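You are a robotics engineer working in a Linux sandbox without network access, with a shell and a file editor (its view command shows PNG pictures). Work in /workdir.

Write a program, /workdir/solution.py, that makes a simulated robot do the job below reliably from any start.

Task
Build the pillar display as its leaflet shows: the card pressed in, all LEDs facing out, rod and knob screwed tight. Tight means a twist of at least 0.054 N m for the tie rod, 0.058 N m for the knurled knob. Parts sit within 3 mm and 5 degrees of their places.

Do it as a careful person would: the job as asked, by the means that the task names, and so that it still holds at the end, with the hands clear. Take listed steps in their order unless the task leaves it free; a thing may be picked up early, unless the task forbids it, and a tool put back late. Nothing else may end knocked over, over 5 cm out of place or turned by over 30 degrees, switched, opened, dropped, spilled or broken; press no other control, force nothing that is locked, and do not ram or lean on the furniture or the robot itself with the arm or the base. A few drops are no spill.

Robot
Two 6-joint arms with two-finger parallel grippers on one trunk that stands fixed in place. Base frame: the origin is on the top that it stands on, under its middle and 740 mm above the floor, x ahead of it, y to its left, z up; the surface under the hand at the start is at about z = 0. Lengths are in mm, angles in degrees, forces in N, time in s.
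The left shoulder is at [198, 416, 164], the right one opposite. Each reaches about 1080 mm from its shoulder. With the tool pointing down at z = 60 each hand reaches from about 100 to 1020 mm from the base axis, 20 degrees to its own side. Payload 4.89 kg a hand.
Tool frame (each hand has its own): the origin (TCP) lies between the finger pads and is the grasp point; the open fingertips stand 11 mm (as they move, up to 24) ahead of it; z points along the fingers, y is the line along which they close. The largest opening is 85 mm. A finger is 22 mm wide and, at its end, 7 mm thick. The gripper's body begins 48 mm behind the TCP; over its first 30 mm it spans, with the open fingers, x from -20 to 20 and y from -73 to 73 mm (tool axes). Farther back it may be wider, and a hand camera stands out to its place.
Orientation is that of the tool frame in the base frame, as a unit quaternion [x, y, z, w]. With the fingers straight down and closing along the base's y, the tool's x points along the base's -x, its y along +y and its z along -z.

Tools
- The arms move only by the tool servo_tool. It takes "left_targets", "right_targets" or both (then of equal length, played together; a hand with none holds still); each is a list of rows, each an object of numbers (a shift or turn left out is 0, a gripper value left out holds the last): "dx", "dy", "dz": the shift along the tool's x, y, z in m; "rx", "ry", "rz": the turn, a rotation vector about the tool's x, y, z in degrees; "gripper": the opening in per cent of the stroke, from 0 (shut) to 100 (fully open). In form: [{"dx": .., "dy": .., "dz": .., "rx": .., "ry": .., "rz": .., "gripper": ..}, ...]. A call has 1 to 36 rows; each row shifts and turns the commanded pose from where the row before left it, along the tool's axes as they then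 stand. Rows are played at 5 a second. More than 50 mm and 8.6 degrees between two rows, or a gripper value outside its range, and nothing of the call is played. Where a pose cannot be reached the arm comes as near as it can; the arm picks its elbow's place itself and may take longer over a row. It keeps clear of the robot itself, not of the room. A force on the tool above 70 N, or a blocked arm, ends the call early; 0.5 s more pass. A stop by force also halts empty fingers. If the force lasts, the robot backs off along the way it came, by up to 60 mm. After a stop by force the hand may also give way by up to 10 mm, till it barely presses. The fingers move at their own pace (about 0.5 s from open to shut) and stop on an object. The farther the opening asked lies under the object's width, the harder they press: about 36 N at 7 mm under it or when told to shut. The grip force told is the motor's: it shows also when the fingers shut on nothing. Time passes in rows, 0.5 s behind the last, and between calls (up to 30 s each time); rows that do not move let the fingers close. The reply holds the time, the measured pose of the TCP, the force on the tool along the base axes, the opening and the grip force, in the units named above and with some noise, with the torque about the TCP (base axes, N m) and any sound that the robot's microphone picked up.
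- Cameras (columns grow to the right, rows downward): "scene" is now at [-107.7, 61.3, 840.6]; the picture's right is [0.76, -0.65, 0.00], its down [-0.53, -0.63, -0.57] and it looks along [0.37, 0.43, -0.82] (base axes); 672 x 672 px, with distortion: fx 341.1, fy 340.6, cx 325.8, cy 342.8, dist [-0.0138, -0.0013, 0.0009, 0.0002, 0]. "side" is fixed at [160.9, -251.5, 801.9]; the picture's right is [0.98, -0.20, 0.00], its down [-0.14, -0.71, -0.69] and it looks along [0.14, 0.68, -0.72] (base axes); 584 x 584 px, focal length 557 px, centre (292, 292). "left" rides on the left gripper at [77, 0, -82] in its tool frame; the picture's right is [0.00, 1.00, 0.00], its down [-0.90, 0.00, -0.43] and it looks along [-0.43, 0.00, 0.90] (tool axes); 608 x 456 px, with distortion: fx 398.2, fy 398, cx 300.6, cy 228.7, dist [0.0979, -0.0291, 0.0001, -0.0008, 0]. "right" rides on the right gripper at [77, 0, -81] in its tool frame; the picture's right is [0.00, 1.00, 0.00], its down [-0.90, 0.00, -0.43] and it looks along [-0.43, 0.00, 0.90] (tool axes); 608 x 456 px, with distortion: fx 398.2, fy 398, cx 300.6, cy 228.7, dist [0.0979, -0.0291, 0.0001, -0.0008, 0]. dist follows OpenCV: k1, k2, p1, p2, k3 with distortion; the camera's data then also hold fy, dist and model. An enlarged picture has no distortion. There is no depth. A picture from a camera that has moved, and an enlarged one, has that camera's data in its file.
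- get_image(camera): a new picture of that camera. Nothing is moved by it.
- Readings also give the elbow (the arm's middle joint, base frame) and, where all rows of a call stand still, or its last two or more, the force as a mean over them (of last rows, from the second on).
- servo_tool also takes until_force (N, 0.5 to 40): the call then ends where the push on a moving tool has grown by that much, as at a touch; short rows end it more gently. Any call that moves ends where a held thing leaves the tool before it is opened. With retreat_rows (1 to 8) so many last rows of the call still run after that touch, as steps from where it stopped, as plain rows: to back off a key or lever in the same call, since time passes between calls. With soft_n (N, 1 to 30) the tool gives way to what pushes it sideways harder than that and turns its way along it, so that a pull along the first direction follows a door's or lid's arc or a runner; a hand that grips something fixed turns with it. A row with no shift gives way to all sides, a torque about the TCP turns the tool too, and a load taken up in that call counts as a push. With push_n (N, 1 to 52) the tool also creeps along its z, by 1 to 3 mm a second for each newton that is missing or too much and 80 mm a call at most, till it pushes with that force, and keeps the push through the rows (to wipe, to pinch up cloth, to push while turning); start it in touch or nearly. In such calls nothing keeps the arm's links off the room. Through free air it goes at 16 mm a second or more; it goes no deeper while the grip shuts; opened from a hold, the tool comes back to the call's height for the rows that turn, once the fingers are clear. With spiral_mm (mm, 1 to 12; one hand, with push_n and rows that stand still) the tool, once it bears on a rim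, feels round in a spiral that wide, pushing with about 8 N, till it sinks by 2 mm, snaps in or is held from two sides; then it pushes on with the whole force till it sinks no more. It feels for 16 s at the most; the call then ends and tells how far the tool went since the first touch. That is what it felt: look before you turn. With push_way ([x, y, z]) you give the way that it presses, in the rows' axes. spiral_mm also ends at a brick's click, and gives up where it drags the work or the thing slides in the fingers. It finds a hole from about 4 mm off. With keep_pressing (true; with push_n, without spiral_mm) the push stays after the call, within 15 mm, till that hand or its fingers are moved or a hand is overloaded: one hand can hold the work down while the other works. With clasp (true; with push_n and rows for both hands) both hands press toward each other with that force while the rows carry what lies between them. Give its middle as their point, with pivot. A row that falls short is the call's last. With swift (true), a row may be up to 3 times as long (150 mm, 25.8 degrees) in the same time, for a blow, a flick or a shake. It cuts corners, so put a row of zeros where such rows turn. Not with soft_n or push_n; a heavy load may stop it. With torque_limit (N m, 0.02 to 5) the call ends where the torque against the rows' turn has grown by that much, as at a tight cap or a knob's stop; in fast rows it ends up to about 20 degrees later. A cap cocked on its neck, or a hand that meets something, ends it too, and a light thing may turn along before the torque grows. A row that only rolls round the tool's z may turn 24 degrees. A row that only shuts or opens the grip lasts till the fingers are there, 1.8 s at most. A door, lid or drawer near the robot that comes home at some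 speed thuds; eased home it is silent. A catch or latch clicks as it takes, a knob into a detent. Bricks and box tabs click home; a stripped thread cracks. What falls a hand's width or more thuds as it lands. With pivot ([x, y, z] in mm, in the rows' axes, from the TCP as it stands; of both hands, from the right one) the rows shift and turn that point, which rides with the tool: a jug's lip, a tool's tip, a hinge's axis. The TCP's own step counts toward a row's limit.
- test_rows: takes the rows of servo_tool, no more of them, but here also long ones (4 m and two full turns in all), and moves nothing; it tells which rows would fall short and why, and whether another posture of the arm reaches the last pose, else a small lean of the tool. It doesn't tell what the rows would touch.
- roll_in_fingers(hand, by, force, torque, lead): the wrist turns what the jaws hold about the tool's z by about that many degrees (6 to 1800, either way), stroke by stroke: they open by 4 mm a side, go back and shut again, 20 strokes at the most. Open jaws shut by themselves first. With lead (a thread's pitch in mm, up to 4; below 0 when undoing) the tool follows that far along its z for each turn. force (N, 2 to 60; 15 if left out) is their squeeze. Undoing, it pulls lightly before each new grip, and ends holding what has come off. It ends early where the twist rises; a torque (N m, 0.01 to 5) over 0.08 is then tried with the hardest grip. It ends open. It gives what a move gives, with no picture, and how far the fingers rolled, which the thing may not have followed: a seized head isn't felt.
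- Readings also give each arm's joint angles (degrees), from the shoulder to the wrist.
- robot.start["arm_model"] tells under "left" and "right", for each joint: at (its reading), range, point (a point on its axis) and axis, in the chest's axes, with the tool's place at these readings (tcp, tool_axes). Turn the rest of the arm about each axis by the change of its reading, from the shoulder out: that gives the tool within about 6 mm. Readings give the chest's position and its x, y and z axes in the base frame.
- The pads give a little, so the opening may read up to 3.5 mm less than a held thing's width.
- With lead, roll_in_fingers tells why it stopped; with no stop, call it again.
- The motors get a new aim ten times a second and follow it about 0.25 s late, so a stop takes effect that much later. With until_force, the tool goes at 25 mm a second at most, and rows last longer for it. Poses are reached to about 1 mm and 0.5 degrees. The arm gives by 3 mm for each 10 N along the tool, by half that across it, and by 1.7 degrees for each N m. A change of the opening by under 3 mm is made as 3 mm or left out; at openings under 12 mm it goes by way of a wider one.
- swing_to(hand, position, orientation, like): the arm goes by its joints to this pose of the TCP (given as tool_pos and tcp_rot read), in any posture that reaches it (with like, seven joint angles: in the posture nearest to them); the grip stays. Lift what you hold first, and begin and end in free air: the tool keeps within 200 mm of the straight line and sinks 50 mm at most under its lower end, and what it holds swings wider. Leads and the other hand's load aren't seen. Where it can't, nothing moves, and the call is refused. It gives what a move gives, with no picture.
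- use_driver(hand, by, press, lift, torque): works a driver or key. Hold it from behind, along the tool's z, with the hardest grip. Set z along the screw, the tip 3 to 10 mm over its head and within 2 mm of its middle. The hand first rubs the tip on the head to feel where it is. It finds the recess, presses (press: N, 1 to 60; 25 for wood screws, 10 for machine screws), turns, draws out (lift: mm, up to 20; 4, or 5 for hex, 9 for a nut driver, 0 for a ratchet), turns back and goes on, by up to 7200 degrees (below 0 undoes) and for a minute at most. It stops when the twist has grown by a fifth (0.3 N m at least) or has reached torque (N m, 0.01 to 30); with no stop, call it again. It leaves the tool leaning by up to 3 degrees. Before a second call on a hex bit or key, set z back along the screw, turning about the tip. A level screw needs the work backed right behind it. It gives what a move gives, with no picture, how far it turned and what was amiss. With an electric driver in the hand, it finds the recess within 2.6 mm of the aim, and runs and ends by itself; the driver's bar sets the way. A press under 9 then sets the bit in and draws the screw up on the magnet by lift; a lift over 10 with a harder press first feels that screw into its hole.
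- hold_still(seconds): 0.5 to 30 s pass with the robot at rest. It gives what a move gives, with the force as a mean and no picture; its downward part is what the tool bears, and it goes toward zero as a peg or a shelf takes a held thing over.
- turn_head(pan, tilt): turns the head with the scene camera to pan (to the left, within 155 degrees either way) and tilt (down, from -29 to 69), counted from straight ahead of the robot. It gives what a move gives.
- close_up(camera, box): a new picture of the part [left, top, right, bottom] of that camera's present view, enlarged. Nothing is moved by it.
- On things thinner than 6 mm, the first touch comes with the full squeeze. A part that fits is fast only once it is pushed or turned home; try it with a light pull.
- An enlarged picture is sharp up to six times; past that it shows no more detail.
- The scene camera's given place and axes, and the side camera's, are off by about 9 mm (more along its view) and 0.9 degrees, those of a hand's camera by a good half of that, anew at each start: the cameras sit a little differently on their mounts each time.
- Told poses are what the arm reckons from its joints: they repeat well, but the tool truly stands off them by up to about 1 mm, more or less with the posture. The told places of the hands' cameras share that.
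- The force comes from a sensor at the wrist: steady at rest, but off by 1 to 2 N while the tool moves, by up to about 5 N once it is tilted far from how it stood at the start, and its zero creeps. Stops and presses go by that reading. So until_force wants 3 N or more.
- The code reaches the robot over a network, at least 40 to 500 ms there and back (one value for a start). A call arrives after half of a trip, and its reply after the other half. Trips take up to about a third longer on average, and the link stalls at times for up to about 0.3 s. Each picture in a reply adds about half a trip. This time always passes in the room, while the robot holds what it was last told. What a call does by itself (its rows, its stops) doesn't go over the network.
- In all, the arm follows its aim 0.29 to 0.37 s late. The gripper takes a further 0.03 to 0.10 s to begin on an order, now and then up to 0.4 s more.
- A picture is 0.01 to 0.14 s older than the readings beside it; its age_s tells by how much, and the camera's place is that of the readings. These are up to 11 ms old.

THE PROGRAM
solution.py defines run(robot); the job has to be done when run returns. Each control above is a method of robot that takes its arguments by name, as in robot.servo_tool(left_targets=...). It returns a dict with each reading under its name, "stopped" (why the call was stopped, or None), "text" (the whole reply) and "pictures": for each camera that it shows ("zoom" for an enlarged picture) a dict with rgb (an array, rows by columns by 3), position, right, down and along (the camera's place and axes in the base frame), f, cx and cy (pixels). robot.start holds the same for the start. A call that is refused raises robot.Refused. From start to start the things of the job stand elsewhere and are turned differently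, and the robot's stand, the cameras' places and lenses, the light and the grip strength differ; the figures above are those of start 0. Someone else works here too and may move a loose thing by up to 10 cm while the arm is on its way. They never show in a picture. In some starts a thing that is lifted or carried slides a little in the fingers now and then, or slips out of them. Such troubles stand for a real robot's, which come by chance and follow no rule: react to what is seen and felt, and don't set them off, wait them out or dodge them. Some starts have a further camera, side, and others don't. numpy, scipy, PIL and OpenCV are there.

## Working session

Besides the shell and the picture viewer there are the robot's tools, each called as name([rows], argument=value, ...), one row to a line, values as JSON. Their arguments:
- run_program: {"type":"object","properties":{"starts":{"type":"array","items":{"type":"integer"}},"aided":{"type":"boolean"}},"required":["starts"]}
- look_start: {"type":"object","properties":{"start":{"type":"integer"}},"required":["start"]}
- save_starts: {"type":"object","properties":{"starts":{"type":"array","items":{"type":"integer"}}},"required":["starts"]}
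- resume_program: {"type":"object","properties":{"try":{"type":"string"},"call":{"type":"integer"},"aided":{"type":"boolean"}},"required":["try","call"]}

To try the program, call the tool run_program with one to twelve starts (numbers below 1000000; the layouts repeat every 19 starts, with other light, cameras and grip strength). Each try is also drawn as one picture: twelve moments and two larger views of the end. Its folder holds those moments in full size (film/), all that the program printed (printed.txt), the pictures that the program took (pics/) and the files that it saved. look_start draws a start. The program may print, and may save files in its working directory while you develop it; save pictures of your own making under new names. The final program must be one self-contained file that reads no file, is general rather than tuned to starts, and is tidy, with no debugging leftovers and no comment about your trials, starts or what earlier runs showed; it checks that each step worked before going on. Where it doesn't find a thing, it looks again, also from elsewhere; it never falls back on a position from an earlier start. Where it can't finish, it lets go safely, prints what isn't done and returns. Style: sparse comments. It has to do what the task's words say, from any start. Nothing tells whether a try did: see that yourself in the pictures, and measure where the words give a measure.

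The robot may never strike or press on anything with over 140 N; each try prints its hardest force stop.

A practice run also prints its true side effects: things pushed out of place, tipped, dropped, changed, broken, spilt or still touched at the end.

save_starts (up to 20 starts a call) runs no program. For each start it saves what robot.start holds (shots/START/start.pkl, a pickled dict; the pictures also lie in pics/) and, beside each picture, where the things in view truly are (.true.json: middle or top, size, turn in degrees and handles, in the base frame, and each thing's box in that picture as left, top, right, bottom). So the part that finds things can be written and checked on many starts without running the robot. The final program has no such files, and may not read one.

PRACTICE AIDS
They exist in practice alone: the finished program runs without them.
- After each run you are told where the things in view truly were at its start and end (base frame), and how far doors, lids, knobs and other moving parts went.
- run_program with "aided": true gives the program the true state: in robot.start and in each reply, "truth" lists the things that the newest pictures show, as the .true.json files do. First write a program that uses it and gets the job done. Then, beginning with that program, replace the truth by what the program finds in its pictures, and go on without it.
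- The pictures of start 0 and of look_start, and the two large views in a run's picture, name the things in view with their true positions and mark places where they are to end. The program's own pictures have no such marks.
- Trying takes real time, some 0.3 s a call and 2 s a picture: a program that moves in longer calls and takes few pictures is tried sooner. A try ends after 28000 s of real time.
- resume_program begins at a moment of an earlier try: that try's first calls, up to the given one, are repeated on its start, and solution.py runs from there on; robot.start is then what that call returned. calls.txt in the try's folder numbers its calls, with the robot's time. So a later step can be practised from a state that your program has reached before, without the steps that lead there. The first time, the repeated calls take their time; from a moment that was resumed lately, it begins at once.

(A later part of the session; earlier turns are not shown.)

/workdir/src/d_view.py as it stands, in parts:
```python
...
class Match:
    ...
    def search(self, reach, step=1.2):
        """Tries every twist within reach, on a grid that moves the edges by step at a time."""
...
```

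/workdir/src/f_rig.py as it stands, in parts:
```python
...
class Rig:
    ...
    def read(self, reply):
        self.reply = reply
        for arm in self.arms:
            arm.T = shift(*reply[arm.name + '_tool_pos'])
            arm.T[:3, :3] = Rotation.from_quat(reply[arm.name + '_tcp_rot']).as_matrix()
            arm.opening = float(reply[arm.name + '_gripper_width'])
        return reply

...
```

```bash
cd /workdir && cat src/f_rig.py src/g_sight.py; cat dev/notes.py
```

```text
# ---------------------------------------------------------------- moving

class Dropped(Trouble):
    """The held part has left the fingers."""


def rows_along(start, poses, step, angle=8.0):
    """Rows that lead from start through the poses, none longer than step or angle."""
    rows, last = [], start
    for goal in poses:
        distance, degrees = gap(last, goal)
        count = max(1, math.ceil(max(distance / step, degrees / angle) - 1e-6))
        for T in [blend(last, goal, (k + 1) / count) for k in range(count)]:
            v = untwist(inv(last) @ T) * (1e-3, 1e-3, 1e-3, 1, 1, 1)
            rows.append(dict(zip(('dx', 'dy', 'dz', 'rx', 'ry', 'rz'), v.tolist())))
            last = T
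    return rows


def curve(arm, configs, step=44.0, angle=7.5):
    """Poses along the configs, each about a row from the last."""
    poses = []
    for a, b in zip(configs, configs[1:]):
        fine = arm.pose(np.linspace(a, b, 9))
        need = np.array([gap(p, q) for p, q in zip(fine, fine[1:])]).max(0) * 8 / (step, angle)
        poses += list(arm.pose(np.linspace(a, b, math.ceil(need.max()) + 1))[1:])
    return poses or [arm.pose(configs[-1])]


class Rig:
    """The robot: its calls, and paths that keep clear of what is known."""

    def __init__(self, robot):
        self.robot = robot
        self.robot = Spy(robot)  # DBG
        chest = robot.start['chest position']
        self.arms = [Arm(name, np.add(robot.start['arm_model'][name]['point'][0], chest)) for name in ('left', 'right')]
        self.world = World(self.arms)
        self.read(robot.start)
        for arm in self.arms:
            arm.aim = arm.T

    def read(self, reply):
        self.reply = reply
        for arm in self.arms:
            arm.T = shift(*reply[arm.name + '_tool_pos'])
            arm.T[:3, :3] = Rotation.from_quat(reply[arm.name + '_tcp_rot']).as_matrix()
            arm.opening = float(reply[arm.name + '_gripper_width'])
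        return reply

    def force(self, arm):
        return np.array(self.reply.get(arm.name + '_mean force', self.reply[arm.name + '_wrist_force']), float)

    def servo(self, arm, rows, **options):
        self.read(self.robot.servo_tool(**{arm.name + '_targets': rows}, **options))
        trace(self, arm, rows, options)  # DBG
        return self.reply

    def move(self, arm, poses, step=48.0, angle=8.2, pressing=False, **options):
        """Moves through the poses. True if it got there, False if a touch that was asked for ended it."""
        poses = np.array(poses).reshape(-1, 4, 4)
        rows = rows_along(arm.aim, poses, step, angle) + [{}, {}]
        for first in range(0, len(rows), 36):
            stopped = self.servo(arm, rows[first:first + 36], **options)['stopped']
            short = any('out of reach' in key for key in self.reply)
            if stopped or short:
                arm.aim = arm.T
                self.check_hold(arm)
                if short or 'as was asked' not in stopped:
                    raise Trouble(f'the {arm.name} arm was stopped: {stopped or "out of reach"}')
                return False
        distance, degrees = gap(poses[-1], arm.T)
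        errs(arm, poses[-1], len(rows))  # DBG
        arm.aim = poses[-1] if pressing else blend(poses[-1], arm.T, 0.3 if distance < 2 and degrees < 1 else 1)
        self.check_hold(arm)
        return True

    def check_hold(self, arm):
        if arm.held is not None and arm.opening < arm.held.gripped - 3:
            raise Dropped(f'the {arm.held.kind} left the fingers')

    def grip(self, arm, opening):
        arm.shut = opening == 0
        if arm.shut or abs(opening - arm.opening) > 2:
            self.servo(arm, [{'gripper': min(100.0, opening / 0.852)}])

    def load(self, arm):
        if arm.held is None:
            return None
        balls = part_balls(arm.held.shape)
        return np.c_[apply(arm.held.local, balls[:, :3]), balls[:, 3]]

    def route(self, arm, goal):
        """A path to the goal with room to spare, or None. A long way leads over the top of everything."""
        opening, load = arm.opening, self.load(arm)
        start, end = arm.config(arm.aim), arm.config(goal)
        ends = self.world.room(arm, [arm.aim, goal], opening, load=load)
        if ends[1] < -0.5:
            return None
        heights, best, most = [None, 0, 490, 580, 650, 720], None, -np.inf
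        if norm(goal[:2, 3] - arm.aim[:2, 3]) > 120:
            balls = arm.carried(np.array([arm.aim, goal]), hand_balls(opening) if load is None else load)
            over = max(np.array([start[2], end[2]]) + OVERHEAD - (balls[..., 2] - balls[..., 3]).min(1))
            heights = [min(over, 720), min(over + 70, 720)] + heights
        for height in heights:
            configs = [start, end]
            if height is not None:
                tops = [np.r_[c[:2], max(height, start[2], end[2]), c[3:]] for c in (start, end)]
                for top in tops:
                    top[1] = min(top[1], 100 + math.sqrt(740 ** 2 - (top[2] - arm.SHOULDER) ** 2))
                configs = [start] + tops + [end]
            poses = curve(arm, configs)
            dense = np.array(curve(arm, configs, 14, 5))
            room = self.world.room(arm, dense, opening, load=load)
            apart = [norm(dense[:, :3, 3] - T[:3, 3]) for T in (arm.aim, goal)]
            need = np.minimum.reduce([np.full(len(room), 12.0)] + [e - 1 + 0.08 * d for e, d in zip(ends, apart)])
            if (room >= need).all():
                return poses
            if (room >= np.minimum(need, 0)).all() and (room - need).min() > most:
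                best, most = poses, (room - need).min()
        return best

    def arm_gap(self, arm, poses, other, others):
        """For each pose of the other arm, its least distance from this arm at any of the poses."""
        balls = [np.concatenate([a.links(T)[1], a.body(T, 85)], 1)
                 for a, T in ((arm, np.array(poses)), (other, np.array(others)))]
        return ball_gaps(balls[1], balls[0].reshape(-1, 4))

    def clear_way(self, arm, poses):
        """Parks the other arm if it is in the way of these poses."""
        other = self.world.other(arm)
        poses = [arm.T] + list(poses)[::-1][::2]
        if self.arm_gap(arm, poses, other, [other.T])[0] > 30:
            return
        now = other.config(other.T)
        low, high = self.world.swing(other)
        spots = np.array([(h, r, z, 0, 0, 0) for h in np.radians(np.arange(-120, 121, 10)) if low <= h <= high
                          for r in (300, 420, 540, 660) for z in (640, 760)] + [(now[0], 300, 760, 0, 0, 0)])
        parked = other.pose(spots)
        apart = np.array([self.arm_gap(arm, poses, other, [T])[0] for T in parked])
        cost = np.maximum(150 - apart, 0) + 25 * np.abs(spots[:, 0] - now[0]) + np.abs(spots[:, 1] - 420) / 20
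        cost[self.world.room(other, parked, 85) < 5] = np.inf
        for k in np.argsort(cost)[:12]:
            path = self.route(other, parked[k]) if cost[k] < np.inf else None
            if path and self.arm_gap(arm, [arm.T], other, path).min() > min(10, self.arm_gap(arm, [arm.T], other, [other.T])[0] - 1):
                self.move(other, path)
                return

    def travel(self, arm, goal, parking=True):
        path, other = self.route(arm, goal), self.world.other(arm)
        if path is None or not parking and self.arm_gap(arm, path, other, [other.T])[0] < 10:
            raise Trouble(f'the {arm.name} arm has no free path')
        if parking:
            self.clear_way(arm, path)
        last = [arm.aim] + path
        self.move(arm, path[:-2] + [blend(a, b, f) for a, b in list(zip(last, path))[-2:] for f in (0.34, 0.67, 1)]
                  if goal[2, 3] < 300 else path)

    def feel(self, arm, goal, force=6.0, step=4.0, slack=0.0):
        """Goes toward the goal; True if it meets something twice at one place, or once within slack of the goal."""
        last = None
        for _ in range(5):
            if self.move(arm, goal, step, until_force=force):
                return False
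            if gap(goal, arm.T)[0] < slack or last is not None and gap(last, arm.T)[0] < 1:
                break
            last = arm.T
        return True

    def view(self, arm, tool, rgb=np.zeros((456, 608, 3)), f=HAND_FOCAL, centre=HAND_CENTRE):
        """The view from the hand at a tool pose; without a picture it tells what could be seen from there."""
        other = self.world.other(arm)
        screens = [(tool, finger_boxes(arm.opening) + [[-2], [2]])]
        if arm.held is not None:
            screens.append((tool @ arm.held.local, arm.held.shape.screens))
        balls = [arm.links(tool[None])[1][0, :19], other.links(other.T[None])[1][0], arm.column, other.column]
        return View(rgb, f, centre, tool @ MOUNT, arm, screens, np.concatenate(balls))

    def enlarged(self, camera, edges):
        picture = self.robot.close_up(camera=camera, box=edges)['pictures']['zoom']
        T = shift(*picture['position'])
        T[:3, :3] = Rotation.from_matrix(np.transpose([picture[k] for k in ('right', 'down', 'along')])).as_matrix()
        return picture['rgb'], picture['f'], (picture['cx'], picture['cy']), T

    def picture(self, arm, points=None, margin=12.0):
        """A picture from the hand, enlarged to the points if there are any."""
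        low, size = np.zeros(2), HAND_SIZE
        if points is not None:
            uv = np.clip(self.view(arm, arm.T).project(points), 0, HAND_SIZE)
            size = HAND_SIZE * np.clip(((np.ptp(uv, axis=0) + 2 * margin) / HAND_SIZE).max(), 0.2, 1)
            low = np.clip((uv.min(0) + uv.max(0) - size) / 2, 0, HAND_SIZE - size)
        rgb, f, centre, camera = self.enlarged(arm.name, np.r_[low, np.minimum(low + size, HAND_SIZE)].round().tolist())
        tool = camera @ inv(MOUNT)
        tool[:3, 3] = arm.T[:3, 3]
        return self.view(arm, tool, rgb, f, centre)

    def head_picture(self, pan, tilt):
        self.read(self.robot.turn_head(pan=pan, tilt=tilt))
        return View(*self.enlarged('scene', [0, 0, 672, 672]))


# ---------------------------------------------------------------- looking

class Moved(Trouble):
    """A thing was found in a new place, so the plan has to be made anew."""


def aimed(point, yaw, tilt, side, distance):
    """The tool pose at which the hand's camera has the point in its picture, clear of the fingers."""
    seen = MOUNT[:3, 3] + distance * turn(y=-19)[:3, 2]
    return flat(*point[:2], yaw, point[2]) @ DOWN @ turn(x=side) @ turn(y=tilt) @ shift(*-seen)


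def extent(things):
    return np.concatenate([t.corners() for t in things])


class Sight:
    """Finds the things and keeps their places up to date."""

    def __init__(self, rig, planner):
        self.rig, self.world, self.planner = rig, rig.world, planner
        self.kit = {kind: Thing(kind, np.eye(4)) for kind in TOPS}
        self.stock = stock(self.kit['holder'], self.kit['rack'])
        self.views, self.ends, self.unchecked = [], None, set()

    def family(self, thing):
        return [thing] + [t for t in self.stock + list(self.kit.values()) if t.parent is thing]

    def firm(self, thing):
        """A thing and those parts on it that have no play to speak of."""
        return [t for t in self.family(thing) if t is thing or (thing.kind == 'base' and t.kind != 'module')]

    def match(self, view, things, frame, along=None):
        others = [t for t in self.world.things if t not in things and not isinstance(t.parent, Arm)]
        return Match(view, things, frame, others, along)

    def spot(self, view, thing, centre=None):
        """The likeliest place of a thing in a view, as (score, pose); a score of 1 is a plain find."""
        far, left, right = self.ends
        centre, reach = (view.T[:2, 3], 520) if centre is None else (centre, 260)
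        region = ((max(centre[0] - reach, 0), min(centre[0] + reach, far)), (centre[1] - reach, centre[1] + reach))
        others = [t for t in self.world.things if t.parent is None and t is not thing]
        found = [(score, T) for score, T in detect(view, thing, self.family(thing)[1:], region)
                 if all(box_distances(T[:3, 3], t.T, t.shape.boxes) > 5 for t in others)]
        return max(found, key=lambda f: f[0], default=(0.0, None))

    def admit(self, thing, T):
        thing.attach(None, T)
        self.unchecked.add(thing)
        self.world.things += [t for t in self.family(thing) if t not in self.world.things]

    def survey(self):
        """Looks round from high up; the shoulders stay as they are until it is known what stands near them."""
        self.views = [self.rig.head_picture(pan, 62) for pan in (45, -45)]
        self.ends = table_ends(self.views)
        best = {kind: (0.0, None) for kind in self.kit}
        for pitch, lean in ((-25, 0), (-15, 27), (-15, -27), (5, 0)):
            for arm in self.world.arms:
                heading = arm.config(arm.T)[0]
                poses = arm.pose(np.array([(heading, reach, 720, math.radians(pitch), math.radians(lean), 0)
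                                           for reach in range(300, 541, 40)]))
                for T in sorted(poses, key=lambda T: abs(T[0, 3] - 380)):
                    try:
                        self.rig.travel(arm, T, parking=False)
                    except Trouble:
                        continue
                    self.views.append(self.rig.picture(arm))
                    for kind, thing in self.kit.items():
                        if best[kind][0] < 1.1:
                            best[kind] = max(best[kind], self.spot(self.views[-1], thing), key=lambda f: f[0])
                    break
            self.ends = table_ends(self.views)
            self.world.fixed = walls(self.ends)
        note('survey', len(self.views), np.round(self.ends), *[f'{k} {s:.2f}' for k, (s, T) in best.items()])  # DBG
        for kind, (score, T) in best.items():
            if score > 0.85:
                self.admit(self.kit[kind], T)
        self.world.fixed.append((np.eye(4), box(500, 3000, 0, 270, 950)[None]))
        for thing in self.kit.values():
            if thing not in self.world.things:
                self.locate(thing)
        self.fence()

    def fence(self):
        things = [t for t in self.kit.values() if t.parent is None]
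        y = self.kit['base'].T[1, 3]
        leaflet = find_leaflet(self.views, things, ((200, self.ends[0]), (y - 550, y + 550)))
        note('leaflet', None if leaflet is None else np.round([*apply(leaflet, (97, 0, 0))[:2], yaw_of(leaflet) - 90]))  # DBG
        self.world.fence(shift(extent(things)[:, 0].max() + 20, y) if leaflet is None else leaflet, self.ends)

    def around(self, point, distances, near=None):
        """Poses that look at a point, each with a cost; those turned like near are liked best."""
        poses = []
        for yaw, tilt, side, distance in itertools.product(range(0, 360, 30), (-8, 8, 24), (0, 20, -20), distances):
            T = aimed(point, yaw, tilt, side, distance)
            cost = abs(tilt - 8) / 12 + abs(side) / 8 + (distance - distances[0]) / 50
            poses.append((cost + (0 if near is None else gap(near, T)[1] / 25), T))
        return poses

    def vantage(self, arms, things, poses):
        """Takes one of the arms to one of the poses from which the things show well; returns that arm."""
        choices = []
        for arm in arms:
            costs = self.planner.rate(arm, [[T] for _, T in poses], arm.opening, load=self.rig.load(arm))
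            costs += [cost + 4 * (not arm.calibrated) for cost, _ in poses]
            for k in np.argsort(costs)[:10]:
                if costs[k] < np.inf:
                    count = len(self.match(self.rig.view(arm, poses[k][1]), things, np.eye(4)).points) if things else 1
                    choices.append((costs[k] - 7 * math.log(count + 1), arm, poses[k][1]))
        for _, arm, T in sorted(choices, key=lambda c: c[0]):
            if self.rig.route(arm, T):
                self.rig.travel(arm, T)
                return arm
        raise Trouble('no place to look from')

    def locate(self, thing, arms=None):
        """Searches the table for a thing, beginning where it was last seen."""
        known = thing in self.world.things
        last = np.mean([t.T[:2, 3] for t in ([thing] if known else self.world.things or self.world.arms)], 0)
        spots = [last + (x, y) for x, y in ((0, 0), (70, 70), (-70, -70))] * known
        spots += sorted(itertools.product((200, 480), range(-600, 901, 250)), key=lambda p: norm(p - last))
        best = (0.0, None)
        for k, spot in enumerate(spots):
            try:
                arm = self.vantage(arms or self.world.arms, [], self.around([*spot, 0], (470, 540)))
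            except Trouble:
                continue
            view = self.rig.picture(arm)
            best = max(best, self.spot(view, thing, last if known and k < 3 else None), key=lambda f: f[0])
            note('locate', thing.kind, np.round(spot), f'{best[0]:.2f}', view=view)  # DBG
            if best[0] > max(0.75, 1 - 0.05 * k):
                return self.admit(thing, best[1])
        raise Trouble(f'the {thing.kind} was not found')

    def fit(self, view, thing, reach=12.0, loose=0.0):
        turning = thing.kind != 'knob'
        match = self.match(view, self.firm(thing), level(thing.T)).search((reach, reach, 0, 0, 0, 4 * turning))
        return match.refine((6, 6, 0.7 * turning + 6 * loose, loose, loose, 4 * turning))

    def look(self, arms, thing, near=None, poses=()):
        """Measures where a thing stands on the table."""
        family, before = self.firm(thing), thing.T
        middle = extent(family).mean(0)
        distance = 170 + 0.8 * np.ptp(extent(family), axis=0).max()
        arm = self.vantage(arms, family, list(poses) + [
            (cost + 6, T) for cost, T in self.around(middle, (distance, distance + 70), near)])
        match = self.fit(self.rig.picture(arm, extent(family), 22), thing)
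        note('look', thing.kind, match=match)  # DBG
        if match.support() < 0.5:
            self.locate(thing, arms)
            raise Moved(f'the {thing.kind} has to be looked at again')
        thing.local = match.T
        if thing in self.unchecked:
            self.unchecked.remove(thing)
            thing.local = orient(match.view, thing, self.family(thing)[1:], level(thing.T), 2.0)[1]
            thing.local = self.fit(match.view, thing, 3.0).T
        if gap(before, thing.T)[0] > 15 or gap(before, thing.T)[1] > 15:
            raise Moved(f'the {thing.kind} stands otherwise than it was thought to')

    def calibrate(self, arm):
        """Finds how the hand's camera sits on its mount, from views of one thing from several sides."""
        if arm.calibrated:
            return
        self.rig.grip(arm, 85)
        plans = []
        for thing in (t for t in self.kit.values() if t.parent is None and t.kind != 'knob'):
            middle = apply(thing.T, (0, 0, 30))
            heading = math.degrees(arm.config(shift(*middle) @ DOWN)[0])
            wishes = [[aimed(middle, heading + roll + more, tilt + lean, side, distance + back)
                       for back in (0, 50, 110) for more in (0, 25, -25) for lean in (0, -18, 14) for side in (0, 18, -18)]
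                      for roll, tilt, distance in ((-110, 5, 250), (-55, 20, 420), (0, 0, 240), (55, 20, 420), (110, 5, 250))]
            costs = [self.planner.rate(arm, np.array(w)[:, None], 85) + np.arange(len(w)) / 12 for w in wishes]
            poses = [w[c.argmin()] for w, c in zip(wishes, costs) if c.min() < np.inf]
            plans.append((sum(min(c.min(), 25) for c in costs) + 12 * (thing.kind != 'base'), thing, poses))
        _, thing, poses = min(plans, key=lambda p: p[0])
        matches = []
        for T in poses:
            if self.rig.route(arm, T):
                self.rig.travel(arm, T)
                matches.append(self.fit(self.rig.picture(arm, thing.corners(), 35), thing, 16, 1.0))
                note('cal', thing.kind, match=matches[-1])  # DBG
        matches = [m for m in matches if m.support() > 0.55]
        if len(matches) >= 3:
            def residuals(v):
                arm.eye = twist(v[:6])
                errors = [m.errors(m.pixels(np.r_[v[6:9], 0, 0, v[9]]))[m.fits] / m.scale / math.sqrt(m.fits.sum())
                          for m in matches]
                return np.concatenate([e / 0.1 for e in errors] + [v / (5, 5, 7, 0.6, 0.6, 0.6, 30, 30, 0.3, 10)])
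            result = least_squares(residuals, np.zeros(10))
            misfit = 0.1 * norm(residuals(result.x)[:-10]) / math.sqrt(len(matches))
            note('eye', arm.name, len(matches), result.x, f'{misfit:.2f}')  # DBG
            if misfit < 0.7:
                thing.local, arm.calibrated = level(thing.T) @ flat(*result.x[[6, 7, 9]]), True
                return
            arm.eye = np.eye(4)
        self.locate(thing)
        raise Trouble(f'the {arm.name} camera could not be set up')

    def pinpoint(self, arm, part):
        """Measures a part by itself, from close above."""
        leaning, turning, found = part.kind == 'rod', not part.shape.rounds, []
        view, before = self.rig.picture(arm, part.corners(), 90 if leaning else 25), part.T
        for angle in (0, 180) if part.kind == 'module' else (0,):
            part.attach(part.parent, before @ turn(z=angle))
            for reach in ((0, 0, 0, 10, 10, 0), (0, 0, 0, 2, 2, 0)) if leaning else ((3, 3, 0, 0, 0, 0),):
                match = self.match(view, [part], part.T @ shift(z=24 if part.parent else 0)).search(reach)
                match.refine((0.6, 0.6, 0.5, 3, 3, 0) if leaning else (2, 2, 0.4, 0.5, 0.3, 2 * turning))
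                part.attach(part.parent, match.change @ part.T)
            facing = 2 * greenness(view, [part]) if part.kind == 'module' else 0
            found.append((match.support() + facing, match.support(), part.T))
            note('pin', part.kind, f'{facing:.2f}', untwist(inv(before) @ part.T), truth(part), match=match)  # DBG
        _, support, T = max(found, key=lambda f: f[0])
        part.attach(part.parent, T)
        if support < (0.55 if leaning else 0.4) or part.kind in ('card', 'rod') and tint(view, part) == 0:
            part.attach(part.parent, before)
            raise Trouble(f'the {part.kind} is not where it was seen')
        if gap(before, T)[1] > 4.5:
            raise Moved(f'the {part.kind} stands otherwise than it was thought to')

    def in_hand(self, arm):
        """Measures how the held part has slid and swung in the fingers, by the edges that run across them."""
        part, across, before = arm.held, arm.T[:3, 1], arm.held.T
        view = self.rig.picture(arm, part.corners(), 30)
        view.screens.pop()
        frame = arm.T @ shift(z=PAD)
        frame[:3, 0], frame[:3, 2] = np.cross(across, UP), UP
        near = Match(view, [part], frame, along=across).refine((0.4, 0, 1, 0, 0.5, 0), (1.2, 0.6))
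        found = [(near.support() + 0.15, near.change @ before)]
        for slide, swing in itertools.product(np.arange(0, SAG + 1, 6), (0, 4) if part.shape.height > 50 else (0,)):
            part.attach(arm, raised(before, -slide))
            match = Match(view, [part], frame, along=across).search((0, 0, 4, 0, swing, 0), 0.8)
            match.refine((0.4, 0, 3, 0, 0.4 + 0.7 * swing, 0), (1.2, 0.6))
            found.append((match.support() - 0.03 * swing, match.change @ part.T))
        support, T = max(found, key=lambda f: f[0])
        part.attach(arm, T)
        note('hand', part.kind, f'{found[0][0]:.2f} {support:.2f}', untwist(inv(before) @ T), truth(part), match=near)  # DBG
        return support

    def seated(self, arm, part):
        """Whether a part that was just let go shows in its place."""
        match = self.match(self.rig.picture(arm, part.corners(), 25), [part], part.T)
        match.search((2, 2, 0, 0, 0, 0)).refine((1.5, 1.5, 1, 0.5, 0.5, 1.0 * (not part.shape.rounds)))
        note('seated', part.kind, truth(part), match=match)  # DBG
        return match.support() > 0.35

    def free_spots(self, part):
        """Bare places on the mat with room for a part, the nearest to the base first."""
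        middle, radius = self.kit['base'].T[:2, 3], norm(part.shape.bounds[1, :2]) + 30
        plan, mat, _ = bare_mat(self.views, [(c - 400, c + 400) for c in middle], 10)
        bare = cv2.erode((mat > 0.6).astype(np.uint8), np.ones((2 * round(radius / 10) + 1,) * 2), borderValue=0)
        points = plan.points[::3, ::3][bare[::3, ::3] > 0]
        balls = np.c_[points + radius * UP, np.full(len(points), radius)][:, None]
        points = points[self.world.ball_room(balls, [part]) > 0, :2]
        return sorted(points, key=lambda p: norm(p - middle) + 2 * self.planner.inset(shift(*p)))[:40]
import pickle,time,os
np.set_printoptions(precision=2,suppress=True,linewidth=200)
NOTES={'n':0,'job':None,'log':None}
def start_notes(job):
    NOTES['job']=job; NOTES['log']=open('log.txt','w'); NOTES['trace']=open('trace.txt','w'); NOTES['t0']=time.time(); os.makedirs('dbg',exist_ok=True)
def note(*a,match=None,view=None):
    job=NOTES['job']; a=list(a)
    if job is None: return
    if match is not None or view is not None:
        NOTES['n']+=1; name=f"dbg/{NOTES['n']:03d}_{a[0]}_{a[1]}"; v=view or match.view
        im=np.clip(v.rgb*1.5,0,255).astype(np.uint8)
        if match is not None:
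            for p,f in zip(match.pixels(match.x),match.fits): cv2.circle(im,tuple((p*16).astype(int)),16,(255,255,0) if f else (255,0,255),-1,cv2.LINE_AA,4)
            a+=[f'n={len(match.points)} s={match.support():.2f}',match.x]
        a+=[f"#{NOTES['n']}"]
        cv2.imwrite(name+'.jpg',im[...,::-1],[cv2.IMWRITE_JPEG_QUALITY,88])
        th=job.world.things
        pickle.dump(dict(rgb=v.rgb.astype(np.uint8),f=v.f,centre=v.centre,told=v.told,eye=None if v.arm is None else v.arm.eye,screens=v.screens,balls=v.balls,ends=job.sight.ends,
            things=[(t.kind,t.T,th.index(t.parent) if t.parent in th else ('arm' if t.parent else None)) for t in th],
            chosen=[] if match is None else [th.index(t) for t in match.things if t in th],frame=None if match is None else match.frame),open(name+'.pkl','wb'))
    print(f"{job.rig.reply['time_s']:.0f}",*a,file=NOTES['log'],flush=True)
def trace(rig,arm,rows,options):
    if NOTES['job'] is None: return
    r=rig.reply
    print(r['time_s'],arm.name[0],len(rows),options,arm.T[:3,3],arm.opening,r[arm.name+'_wrist_force'],(r['stopped'] or '')[:110],r.get('heard',''),[v for k,v in r.items() if 'reach' in k] or '',file=NOTES['trace'],flush=True)
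def errs(arm,goal,n):
    if NOTES['job'] is None: return
    f=lambda A,B:np.r_[A[:3,3]-B[:3,3],Rotation.from_matrix(A[:3,:3]@B[:3,:3].T).as_rotvec(degrees=True)].round(3).tolist()
    print(repr((arm.name,n,f(goal,arm.aim),f(arm.T,goal),arm.config(arm.T).round(3).tolist())),file=open('errs.txt','a'))

TRUE={'card':'player card','rod':'tie rod','post':'corner post','module':'narrow led module','cap':'pillar cap','knob':'knurled knob','base':'pillar base','holder':'post holder','rack':'module holder'}
class Spy:
    def __init__(self,robot): self.r=robot
    def __getattr__(self,k):
        f=getattr(self.r,k)
        if k!='close_up': return f
        def g(**a):
            r=f(**a); NOTES['truth']=r.get('truth'); return r
        return g
def truth(part):
    t=NOTES.get('truth')
    if not t: return ''
    if isinstance(t,dict): t=t.get('things',[])
    mid=apply(part.T,part.shape.bounds.mean(0))
    c=[(np.array(x['centre'])-mid,x) for x in t if x['name']==TRUE[part.kind]]
    if not c: return 'TRUE none'
    d,x=min(c,key=lambda e:norm(e[0]))
    return f"TRUE {np.round(d@part.T[:3,:3],1)} tilt {x.get('tilt')}"
```

```bash
cd /workdir && ls runs | tail -12; cd runs/032_start39 && sed -n '/choose rod/,/trouble/p' log.txt | head -30; awk '$1>210 && $1<245' trace.txt; cat printed.txt
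```

```text
029_start9
030_start0
030_start12
030_start15
030_start9
031_start0
032_start38
032_start39
032_start40
032_start41
032_start42
032_start43
213 choose rod right 0.0 [ 0.  0. 26.]
220 look holder n=89 s=0.92 [ 0.02 -0.36 -0.32  0.    0.    0.05] #24
224 pin rod 0.00 [ 1.31  0.66  0.28  1.97 -1.78 -0.  ] TRUE [-0.3  0.6  0.6] tilt 3 n=100 s=0.72 [ 0.14 -0.11  0.09 -0.04 -0.06  0.  ] #25
232 seize rod False 12.1 [-0.33 -0.36  1.28  0.02 -0.04  0.21] [ 0.   -0.46 -0.11]
235 hand rod 0.96 0.96 [-0.47  0.47  0.03  0.2   0.2  -0.01] TRUE [ 0.5 -0.6  0.2] tilt 3 n=32 s=0.81 [ 0.12  0.    0.03  0.   -0.29  0.  ] #26
240 dropped rod [238.95   4.94  72.65]
242 trouble the rod left the fingers
243 choose rod right 0.0 [ 0.  0. 26.]
248 look holder n=90 s=0.94 [-0.05  0.14  0.15  0.    0.   -0.02] #27
253 pin rod 0.00 [  2.4   -4.54   0.79 -11.64  -6.59   0.01] TRUE [ 291.3  -68.2 -132.7] tilt 90 n=94 s=0.29 [ 0.03  0.03 -0.04 -2.05 -1.23  0.  ] #28
253 trouble the rod is not where it was seen
253 choose rod right 0.0 [ 0.  0. 26.]
257 look holder n=89 s=0.94 [-0.03 -0.22 -0.33  0.    0.    0.  ] #29
262 pin rod 0.00 [  2.64  -4.86   0.85 -11.98  -7.11  -0.01] TRUE [ 290.7  -67.1 -135.2] tilt 90 n=92 s=0.28 [-0.04 -0.02  0.   -2.28 -1.28  0.  ] #30
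262 trouble the rod is not where it was seen
262 choose rod right 0.0 [ 0.  0. 26.]
266 look holder n=89 s=0.94 [0.18 0.24 0.11 0.   0.   0.01] #31
271 pin rod 0.00 [  2.64  -4.98   0.81 -11.92  -7.21   0.08] TRUE [ 290.2  -67.7 -136. ] tilt 90 n=92 s=0.27 [-0.06 -0.07 -0.07 -1.78 -1.85  0.  ] #32
271 trouble the rod is not where it was seen
271 choose rod right 0.0 [ 0.  0. 26.]
275 look holder n=89 s=0.94 [-0.2  -0.23 -0.2   0.    0.   -0.  ] #33
280 pin rod 0.00 [  3.22  -3.38   0.65 -10.36  -6.23   0.01] TRUE [ 290.9  -70.2 -128.9] tilt 90 n=91 s=0.28 [ 0.6   0.38  0.07 -0.86 -0.62  0.  ] #34
280 trouble the rod is not where it was seen
280 choose rod right 0.0 [ 0.  0. 26.]
284 look holder n=90 s=0.94 [ 0.01 -0.07  0.11  0.    0.   -0.01] #35
288 pin rod 0.00 [  2.84  -4.47   0.8  -11.52  -6.85  -0.05] TRUE [ 290.7  -67.7 -133.7] tilt 90 n=92 s=0.25 [ 0.21  0.23 -0.04 -1.77 -0.6   0.  ] #36
210.1 r 6 {'until_force': 10} [275.1  -7.4  92.2] 7.0 [0.0, -0.5, 1.1] stopped in row 4 (right hand): the force on the tool changed by as much as was asked; the commanded pose now l  
211.3 r 1 {} [275.1  -7.4  92.1] 14.8 [0.3, -0.6, 0.4]   
213.3 r 6 {} [274.9  -7.5 145. ] 14.8 [0.0, -0.4, -0.1]   
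215.4 r 1 {} [274.9  -7.5 144.9] 85.0 [0.2, -0.5, 0.0]   
219.8 r 17 {} [195.1 164.8 229.2] 85.0 [0.2, -0.5, -0.4]   
221.7 r 1 {} [195.1 164.8 229.1] 30.0 [0.2, -0.4, -0.4]   
224.2 r 8 {} [211.3 153.7 212.1] 30.0 [0.0, 0.3, -0.2]   
226.4 r 5 {} [204.1 155.4 188.8] 30.0 [0.1, -0.2, -0.5]   
231.0 r 19 {'until_force': 6.0} [206.3 154.1 125. ] 30.0 [-0.1, -0.4, -0.5]   
232.2 r 1 {} [206.3 154.1 125.1] 12.1 [0.1, -0.5, 0.1]   
234.7 r 8 {} [204.3 154.8 180.5] 12.1 [-0.1, 0.0, -1.8]   
240.2 r 18 {} [238.5   3.8 193.9] 5.5 [0.3, 0.8, 2.2]   
242.0 r 5 {} [238.7   3.6 232.8] 5.5 [0.3, -0.2, -1.9]   
243.2 r 1 {} [238.7   3.7 232.8] 12.9 [0.4, -0.3, -0.6]   
244.9 r 1 {} [238.7   3.7 232.7] 84.6 [0.6, -0.2, -0.4]   
Trying again: the rod left the fingers.
Trying again: the rod is not where it was seen.
Trying again: the rod is not where it was seen.
Trying again: the rod is not where it was seen.
Trying again: the rod is not where it was seen.
Stopped: the rod is not where it was seen. Not done: tie rod, corner post, corner post, corner post, corner post, LED module, LED module, LED module, LED module, cap, knob
```

```bash
cd /workdir/runs/032_start41 && sed -n '/choose card/,/choose rod/p' log.txt | cut -c1-200 | head -120
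```

```text
157 choose card left 7.3 [ 0. 17. 36.]
164 look holder n=57 s=0.93 [ 0.09 -0.21 -0.08  0.    0.   -0.02] #18
170 pin card 0.00 [ 0.28  0.77  0.12 -0.45 -0.02  0.21] TRUE [ 0.1 -0.1  0.5] tilt 1 n=61 s=0.86 [ 0.27  0.96  0.12 -0.45 -0.02  0.21] #19
176 seize card False 6.7 [ 0.06  0.26  0.35 -0.31 -0.11  0.14] [-0.39  0.35  1.42]
179 hand card 0.86 0.86 [-0.18 -0.01  0.43 -0.   -0.03 -0.  ] TRUE [-0.4 -0.   0. ] tilt 1 n=10 s=0.71 [-0.2   0.    0.44  0.   -0.03  0.  ] #20
188 look base n=221 s=0.97 [-0.2   0.18  0.42  0.    0.    0.02] #21
188 orient base 0 0.97 0.00 0.97
188 orient base 90 0.82 0.00 0.25
188 orient base 180 0.81 0.00 0.24
188 orient base 270 0.82 0.00 0.24
188 hand card 0.86 0.86 [-0.01 -0.   -0.06 -0.    0.08 -0.  ] TRUE [-0.5  0.3 -0.2] tilt 0 n=10 s=0.71 [ 0.06  0.   -0.07  0.    0.08  0.  ] #22
195 over card (0, 0) [ 0.09  0.08 12.01  0.17  0.1  -0.13]
198 touch card False [-0.16 -0.11  6.93  0.1   0.17  0.04] [1.51 0.11 0.38]
200 trouble the card does not go in
203 look base n=221 s=0.97 [ 0.44  0.15 -0.12  0.    0.    0.  ] #23
203 hand card 0.86 0.86 [ 0.05 -0.   -0.03  0.   -0.06  0.  ] TRUE [-0.4 -0.1  0.2] tilt 0 n=10 s=0.71 [ 0.01  0.   -0.02  0.   -0.06  0.  ] #24
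209 trouble the left arm was stopped: out of reach
212 look base n=221 s=0.98 [-0.16 -0.11  0.33  0.    0.   -0.  ] #25
212 hand card 0.86 0.86 [ 0.05 -0.   -0.01 -0.   -0.05  0.  ] TRUE [-0.7  0.  -0.6] tilt 1 n=10 s=0.71 [ 0.01  0.   -0.01  0.   -0.05  0.  ] #26
219 over card (0, 0) [-0.73 -0.13 12.07 -0.2  -0.01  0.18]
221 touch card False [-0.73 -0.13 12.17 -0.2  -0.01  0.18] [0.08 0.08 0.47]
223 trouble the card does not go in
232 look holder n=55 s=0.80 [-0.09  0.41  0.76  0.    0.    0.12] #27
232 hand card 0.86 0.86 [-0.03 -0.    0.06  0.   -0.03 -0.  ] TRUE [-0.3 -0.5 -0.2] tilt 0 n=10 s=0.71 [-0.06  0.    0.06  0.   -0.03  0.  ] #28
238 over card (0, 0) [ 0.69 -0.65 28.61 -0.04  0.17 -0.02]
240 touch card True [ 0.3  -0.82 -0.28 -0.12  0.25 -0.  ] [ 0.3 -0.5  1.5]
244 choose card left 7.4 [ 0. 17. 36.]
250 look holder n=57 s=0.93 [ 0.35 -0.27 -0.3   0.    0.    0.  ] #29
256 pin card 0.00 [ 0.17 -0.46 -0.02 -0.08  0.05 -0.28] TRUE [-0.3  0.   0.7] tilt 1 n=61 s=0.89 [ 0.19 -0.43 -0.02 -0.08  0.05 -0.28] #30
263 seize card False 7.2 [-0.35 -0.19 -0.13  0.1   0.11 -0.04] [-0.62  0.05  1.08]
265 hand card 0.36 0.54 [ 0.21  0.11 -9.09  0.   -0.25 -0.  ] TRUE [-0.7  0.1  1.5] tilt 2 n=10 s=0.21 [-0.38  0.   -0.22  0.    0.48  0.  ] #31
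265 trouble the card slid 9 mm in the fingers
268 look holder n=57 s=0.75 [-0.29  0.22  0.73  0.    0.    0.08] #32
268 hand card 0.58 0.58 [ 0.13  0.   -0.02  0.   -0.13 -0.  ] TRUE [-1.1 -0.4  1.7] tilt 2 n=10 s=0.43 [ 0.01  0.    0.    0.   -0.13  0.  ] #33
274 over card (0, 0) [ 0.36 -0.33 29.11 -0.17 -0.13 -0.2 ]
277 touch card True [ 0.01  0.01 -1.97  0.14  0.45  0.33] [-0.5  0.3  1.9]
281 choose card left 7.4 [ 0. 17. 36.]
287 look holder n=57 s=0.93 [-0.04  0.05 -0.18  0.    0.   -0.04] #34
293 pin card 0.00 [ 0.58 -0.21 -0.05 -0.12  0.07  0.11] TRUE [-0.6 -0.1  0.6] tilt 1 n=60 s=0.89 [ 0.6  -0.16 -0.05 -0.12  0.07  0.11] #35
300 seize card False 6.7 [ 0.08  0.23 -0.48 -0.12  0.01  0.19] [ 0.32 -0.02  0.85]
302 hand card 0.86 0.86 [-0.44  0.   -0.   -0.    0.12  0.  ] TRUE [-0.3 -0.   0.5] tilt 1 n=10 s=0.71 [-0.35  0.   -0.02  0.    0.12  0.  ] #36
312 look base n=221 s=0.98 [-0.16  0.14  0.1   0.    0.    0.  ] #37
312 hand card 0.86 0.86 [ 0.01 -0.    0.37 -0.   -0.23 -0.  ] TRUE [ 0.4 -0.2 -0.2] tilt 0 n=10 s=0.71 [-0.17  0.    0.41  0.   -0.23  0.  ] #38
318 over card (0, 0) [ 0.23 -0.23 10.83 -0.04 -0.07 -0.01]
320 trouble the left arm was stopped: out of reach
322 look base n=221 s=0.97 [ 0.15 -0.15 -0.03  0.    0.    0.01] #39
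322 hand card 0.86 0.86 [ 0.09  0.   -0.01 -0.   -0.11 -0.  ] TRUE [-0.7 -0.   0.4] tilt 0 n=10 s=0.71 [ 0.    0.    0.01  0.   -0.11  0.  ] #40
329 trouble the left arm was stopped: out of reach
331 look base n=221 s=0.97 [ 0.06  0.08  0.23  0.    0.   -0.02] #41
331 hand card 0.86 0.86 [-0.14  0.    0.06  0.    0.12 -0.  ] TRUE [ 0.1 -0.1 -0.3] tilt 1 n=10 s=0.71 [-0.04  0.    0.03  0.    0.12  0.  ] #42
338 trouble the left arm was stopped: out of reach
346 look holder n=57 s=0.93 [0.01 0.17 0.72 0.   0.   0.14] #43
346 hand card 0.15 0.42 [ 3.33  0.06 -8.26 -0.   -3.94 -0.01] TRUE [-0.5 -0.1  2.3] tilt 5 n=10 s=0.00 [0. 0. 0. 0. 0. 0.] #44
353 over card (0, 0) [ 0.05 -0.73 28.68  0.08 -0.02 -0.19]
356 touch card True [-0.09  0.02 -2.78  0.08  0.14 -0.19] [-2.1   0.04  7.39]
359 choose card left 7.3 [ 0. 17. 36.]
365 look holder n=56 s=0.93 [ 0.02 -0.21 -0.38  0.    0.   -0.06] #45
371 pin card 0.00 [ 0.03 -1.77 -0.03  0.02  0.   -0.46] TRUE [-0.6  0.6  0.8] tilt 1 n=62 s=0.68 [ 0.03 -1.78 -0.03  0.02  0.   -0.46] #46
378 seize card False 7.2 [ 0.6  -0.43 -0.42  0.16  0.   -0.04] [ 1.27 -0.74  0.97]
380 hand card 0.86 0.86 [ 0.07 -0.01  0.58  0.   -0.1  -0.  ] TRUE [ 0.3 -0.4 -0.2] tilt 0 n=10 s=0.71 [-0.01  0.    0.6   0.   -0.1   0.  ] #47
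390 look base n=221 s=0.96 [-0.16  0.06  0.04  0.    0.    0.02] #48
390 hand card 0.86 0.86 [ 0.03  0.   -0.06 -0.    0.05  0.  ] TRUE [-0.4 -0.   0.2] tilt 0 n=10 s=0.71 [ 0.06  0.   -0.07  0.    0.05  0.  ] #49
396 over card (0, 0) [-0.36  0.38 13.95 -0.22  0.12  0.07]
398 trouble the left arm was stopped: out of reach
400 look base n=221 s=0.98 [ 0.09 -0.01  0.33  0.    0.   -0.01] #50
400 hand card 0.86 0.86 [ 0.01 -0.   -0.02  0.   -0.02  0.  ] TRUE [-0.   0.3 -0.1] tilt 1 n=10 s=0.71 [-0.    0.   -0.01  0.   -0.02  0.  ] #51
407 over card (0, 0) [ 0.23  0.35 11.19  0.32 -0.13  0.01]
410 trouble the left arm was stopped: out of reach
413 look base n=221 s=0.97 [ 1.18 -0.24 -0.04  0.    0.   -0.61] #52
413 hand card 0.86 0.86 [-0.16 -0.    0.05 -0.    0.2   0.  ] TRUE [-0.5 -0.  -0.2] tilt 1 n=10 s=0.71 [0.   0.   0.02 0.   0.2  0.  ] #53
420 over card (0, 0) [-0.48  0.02 12.07 -0.14  0.33  0.11]
423 touch card True [ 0.03 -0.31  1.89  0.12 -0.02 -0.34] [ 1.3  0.2 -4.1]
425 card 15 0.1 snap [1.7 0.6 1.3]
428 card 0.1 [1.3 0.4 1. ]
432 seated card TRUE [-0.1 -0.   0. ] tilt 0 n=64 s=0.87 [ 0.19 -0.09 -0.09  0.31  0.06 -0.47] #54
432 choose rod left 0.6 [ 0.  0. 26.]
```

```bash
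cd /workdir/runs/032_start41 && awk '$1>186 && $1<225' trace.txt | cut -c1-600; ls; ls film
```

```text
188.3 l 36 {} [259.2 277.1 137.2] 7.2 [0.2, 1.3, 0.2]   
192.6 l 8 {} [223.6 248.6 132.6] 7.2 [1.4, 1.1, 0.1]   
195.3 l 9 {'until_force': 6.0} [224.1 248.5 105.4] 7.2 [0.4, 1.2, 0.0]   
197.9 l 8 {'until_force': 6} [224.1 248.3 100.3] 7.2 [1.4, 0.2, 0.5]   
200.0 l 6 {} [224.  248.5 131.9] 7.2 [0.2, 0.3, -0.6]   
202.8 l 8 {} [258.6 278.  136.9] 7.2 [0.2, 0.9, -0.2]   
206.8 l 8 {} [223.8 248.5 131.5] 7.2 [0.6, 0.9, 0.1]   
209.2 l 9 {'until_force': 6.0} [224.3 249.4 109.8] 7.2 [-0.3, 0.2, -0.1]   ["row 7 (row 7: the arm would meet the robot's body; short by 4.0 mm and 0.0 degrees)"]
211.9 l 8 {} [259.  277.4 135.6] 7.2 [0.1, 0.0, -0.3]   
215.9 l 8 {} [223.9 247.8 131.5] 7.2 [1.0, 1.3, 0.4]   
218.6 l 9 {'until_force': 6.0} [223.6 248.  105.4] 7.2 [0.2, 0.1, 0.7]   
221.2 l 8 {'until_force': 6} [223.6 248.  105.5] 7.2 [-0.1, -0.1, 0.6]   
223.1 l 5 {} [223.2 248.7 131.9] 7.2 [-0.5, 1.3, -0.4]   
calls.txt
dbg
errs.txt
film
film.png
log.txt
pics
printed.txt
solution.py
trace.txt
00_0s.png
01_45s.png
02_75s.png
03_118s.png
04_151s.png
05_223s.png
06_281s.png
07_394s.png
08_543s.png
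09_784s.png
10_919s.png
11_1046s.png
```

```bash
cd /workdir/runs/032_start41 && sed -n '/^9[4-9][0-9] /p' log.txt | cut -c1-200; awk '$1>945 && $1<995' trace.txt | cut -c1-400
```

```text
946 touch module True [ 0.45 -0.23  0.53  0.14 -0.07 -0.34] [ 0.7 -1.   1.5]
949 seated module TRUE [ 0.7  0.8 -0.1] tilt 0 n=103 s=0.71 [ 1.54  0.04  1.44  0.08 -0.28 -0.61] #105
949 choose module left 7.1 [ 0. 38. 34.]
957 look rack n=92 s=0.77 [ 0.03 -0.05  0.18  0.    0.   -0.  ] #106
963 pin module 0.97 [0.76 0.08 0.45 0.18 0.2  0.43] TRUE [-0.4  0.1 -0.6] tilt 0 n=178 s=0.63 [0.84 0.   0.45 0.18 0.2  0.43] #107
963 pin module -0.93 [   2.84    0.2     0.01    0.13    0.41 -179.55] TRUE [ 2.2 -0.  -0.2] tilt 0 n=178 s=0.58 [-2.8  -0.09  0.01 -0.26  0.08  0.45] #108
970 seize module False 13.3 [-0.21  0.5  -0.56  0.02  0.08 -0.03] [-0.21 -0.89  0.93]
972 hand module 0.40 0.40 [ 1.32 -0.   -0.22 -0.   -0.65  0.  ] TRUE [  4.   -2.5 -25.6] tilt 7 n=24 s=0.25 [-0.11  0.   -0.11  0.    0.65  0.  ] #109
978 look base n=516 s=0.80 [-0.21  0.24  0.49  0.    0.   -0.08] #110
978 hand module 0.34 0.34 [ 0.41  0.   -0.1  -0.   -0.13 -0.  ] TRUE [  3.5  -4.7 -26.6] tilt 9 n=22 s=0.19 [-0.16  0.   -0.08  0.    0.13  0.  ] #111
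984 over module (0, 0) [  0.35  -0.03 126.17  -0.12   0.05   0.09]
987 dropped module [200.98 245.28 120.82]
989 trouble the module left the fingers
991 choose module left 7.1 [ 0. 38. 34.]
997 look rack n=92 s=0.72 [-0.02  0.18  0.38  0.    0.   -0.04] #112
945.6 l 4 {'until_force': 6} [263.  261.2 150.9] 12.8 [0.7, -1.0, 1.5] stopped in row 3 (left hand): the force on the tool changed by as much as was asked; the commanded pose now li  
947.0 l 1 {} [263.  261.2 150.9] 20.9 [1.2, -1.2, 0.6]   
949.1 l 6 {} [262.8 261.2 205.4] 20.9 [0.7, -0.2, 0.2]   
951.3 l 1 {} [262.8 261.2 205.3] 85.3 [0.6, -0.3, 0.1]   
957.4 l 25 {} [380.4   2.9 261.4] 85.3 [0.0, 0.0, 0.4]   
959.5 l 1 {} [380.3   2.9 261.4] 30.4 [0.3, 0.1, 0.6]   
962.7 l 11 {} [463.2  -1.5 175.4] 30.4 [0.4, -0.9, 1.1]   
965.2 l 5 {} [463.1  -3.  151.1] 30.4 [0.7, -0.5, 1.5]   
968.2 l 10 {'until_force': 6.0} [463.4  -2.9 121. ] 30.4 [-0.2, -0.8, 0.8]   
969.5 l 1 {} [463.4  -2.9 121.1] 13.3 [-0.3, -1.0, 0.8]   
972.1 l 8 {} [462.7  -3.4 177.3] 11.9 [0.5, -0.7, -0.2]   
978.4 l 20 {} [175.9 239.9 310.2] 11.6 [-0.6, -0.6, 1.1]   
981.6 l 3 {} [196.3 231.9 304.7] 11.6 [-0.4, -0.5, 0.8]   
984.4 l 9 {'until_force': 6.0} [196.  231.7 277.3] 11.6 [-0.6, -1.2, 1.6]   
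987.4 l 36 {'until_force': 6} [196.  232.  237.5] 0.0 [0.1, -1.0, 0.9] stopped in row 12 (left hand): the held thing left the tool; the commanded pose is now the measured one  
989.4 l 5 {} [196.  231.8 277.8] 0.0 [0.2, -0.5, 1.3]   
990.7 l 1 {} [196.  231.8 277.7] 8.1 [0.4, -0.7, 1.2]   
992.6 l 1 {} [196.  231.8 277.7] 85.3 [0.2, -0.7, 1.0]   
```

```bash
cd /workdir && cat > dev/slips.py <<'E'
import glob,re,sys
for d in sorted(glob.glob('runs/0*'),key=lambda s:(s[5:8],s)):
    if len(sys.argv)>1 and d[5:8]<sys.argv[1]: continue
    try: L=open(d+'/log.txt').read().split('\n')
    except: continue
    ev=[];k=0;takes=0
    for l in L:
        w=l.split()
        if len(w)<3: continue
        if w[1]=='seize': k=0;takes+=1
        if w[1]=='hand':
            k+=1
            m=re.search(r'\[([^\]]*)\]',l); v=[float(x) for x in m.group(1).split()]
            t=re.search(r'TRUE \[([^\]]*)\]',l); tz=float(t.group(1).split()[2]) if t else 0
            if abs(v[2]+tz)>1.5: ev.append(f'{w[0]}s {w[2]} slide{k} {v[2]+tz:.0f}')
        if w[1]=='dropped': ev.append(f'{w[0]}s {w[2]} DROP{k+1}')
    print(d[5:],takes,'; '.join(ev))
E
python3 dev/slips.py 020
```

```text
026_start9 6 
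027_start8 13 732s knob slide1 -2
027_start9 1 
029_start0 3 
029_start12 2 
029_start15 6 
029_start9 2 
030_start0 2 
030_start12 13 619s module slide2 -3
030_start15 15 566s module DROP1; 730s module slide2 -2
030_start9 14 200s rod DROP1; 229s rod slide2 -2; 527s post slide2 -5; 747s module slide2 -7; 795s cap DROP1
032_start38 13 
032_start39 2 240s rod DROP2
032_start40 12 
032_start41 13 265s card slide1 -8; 268s card slide2 2; 346s card slide5 -6; 972s module slide1 -26; 978s module slide2 -27; 987s module DROP3
032_start42 0 
032_start43 14 520s post slide1 -21; 831s cap DROP2
```

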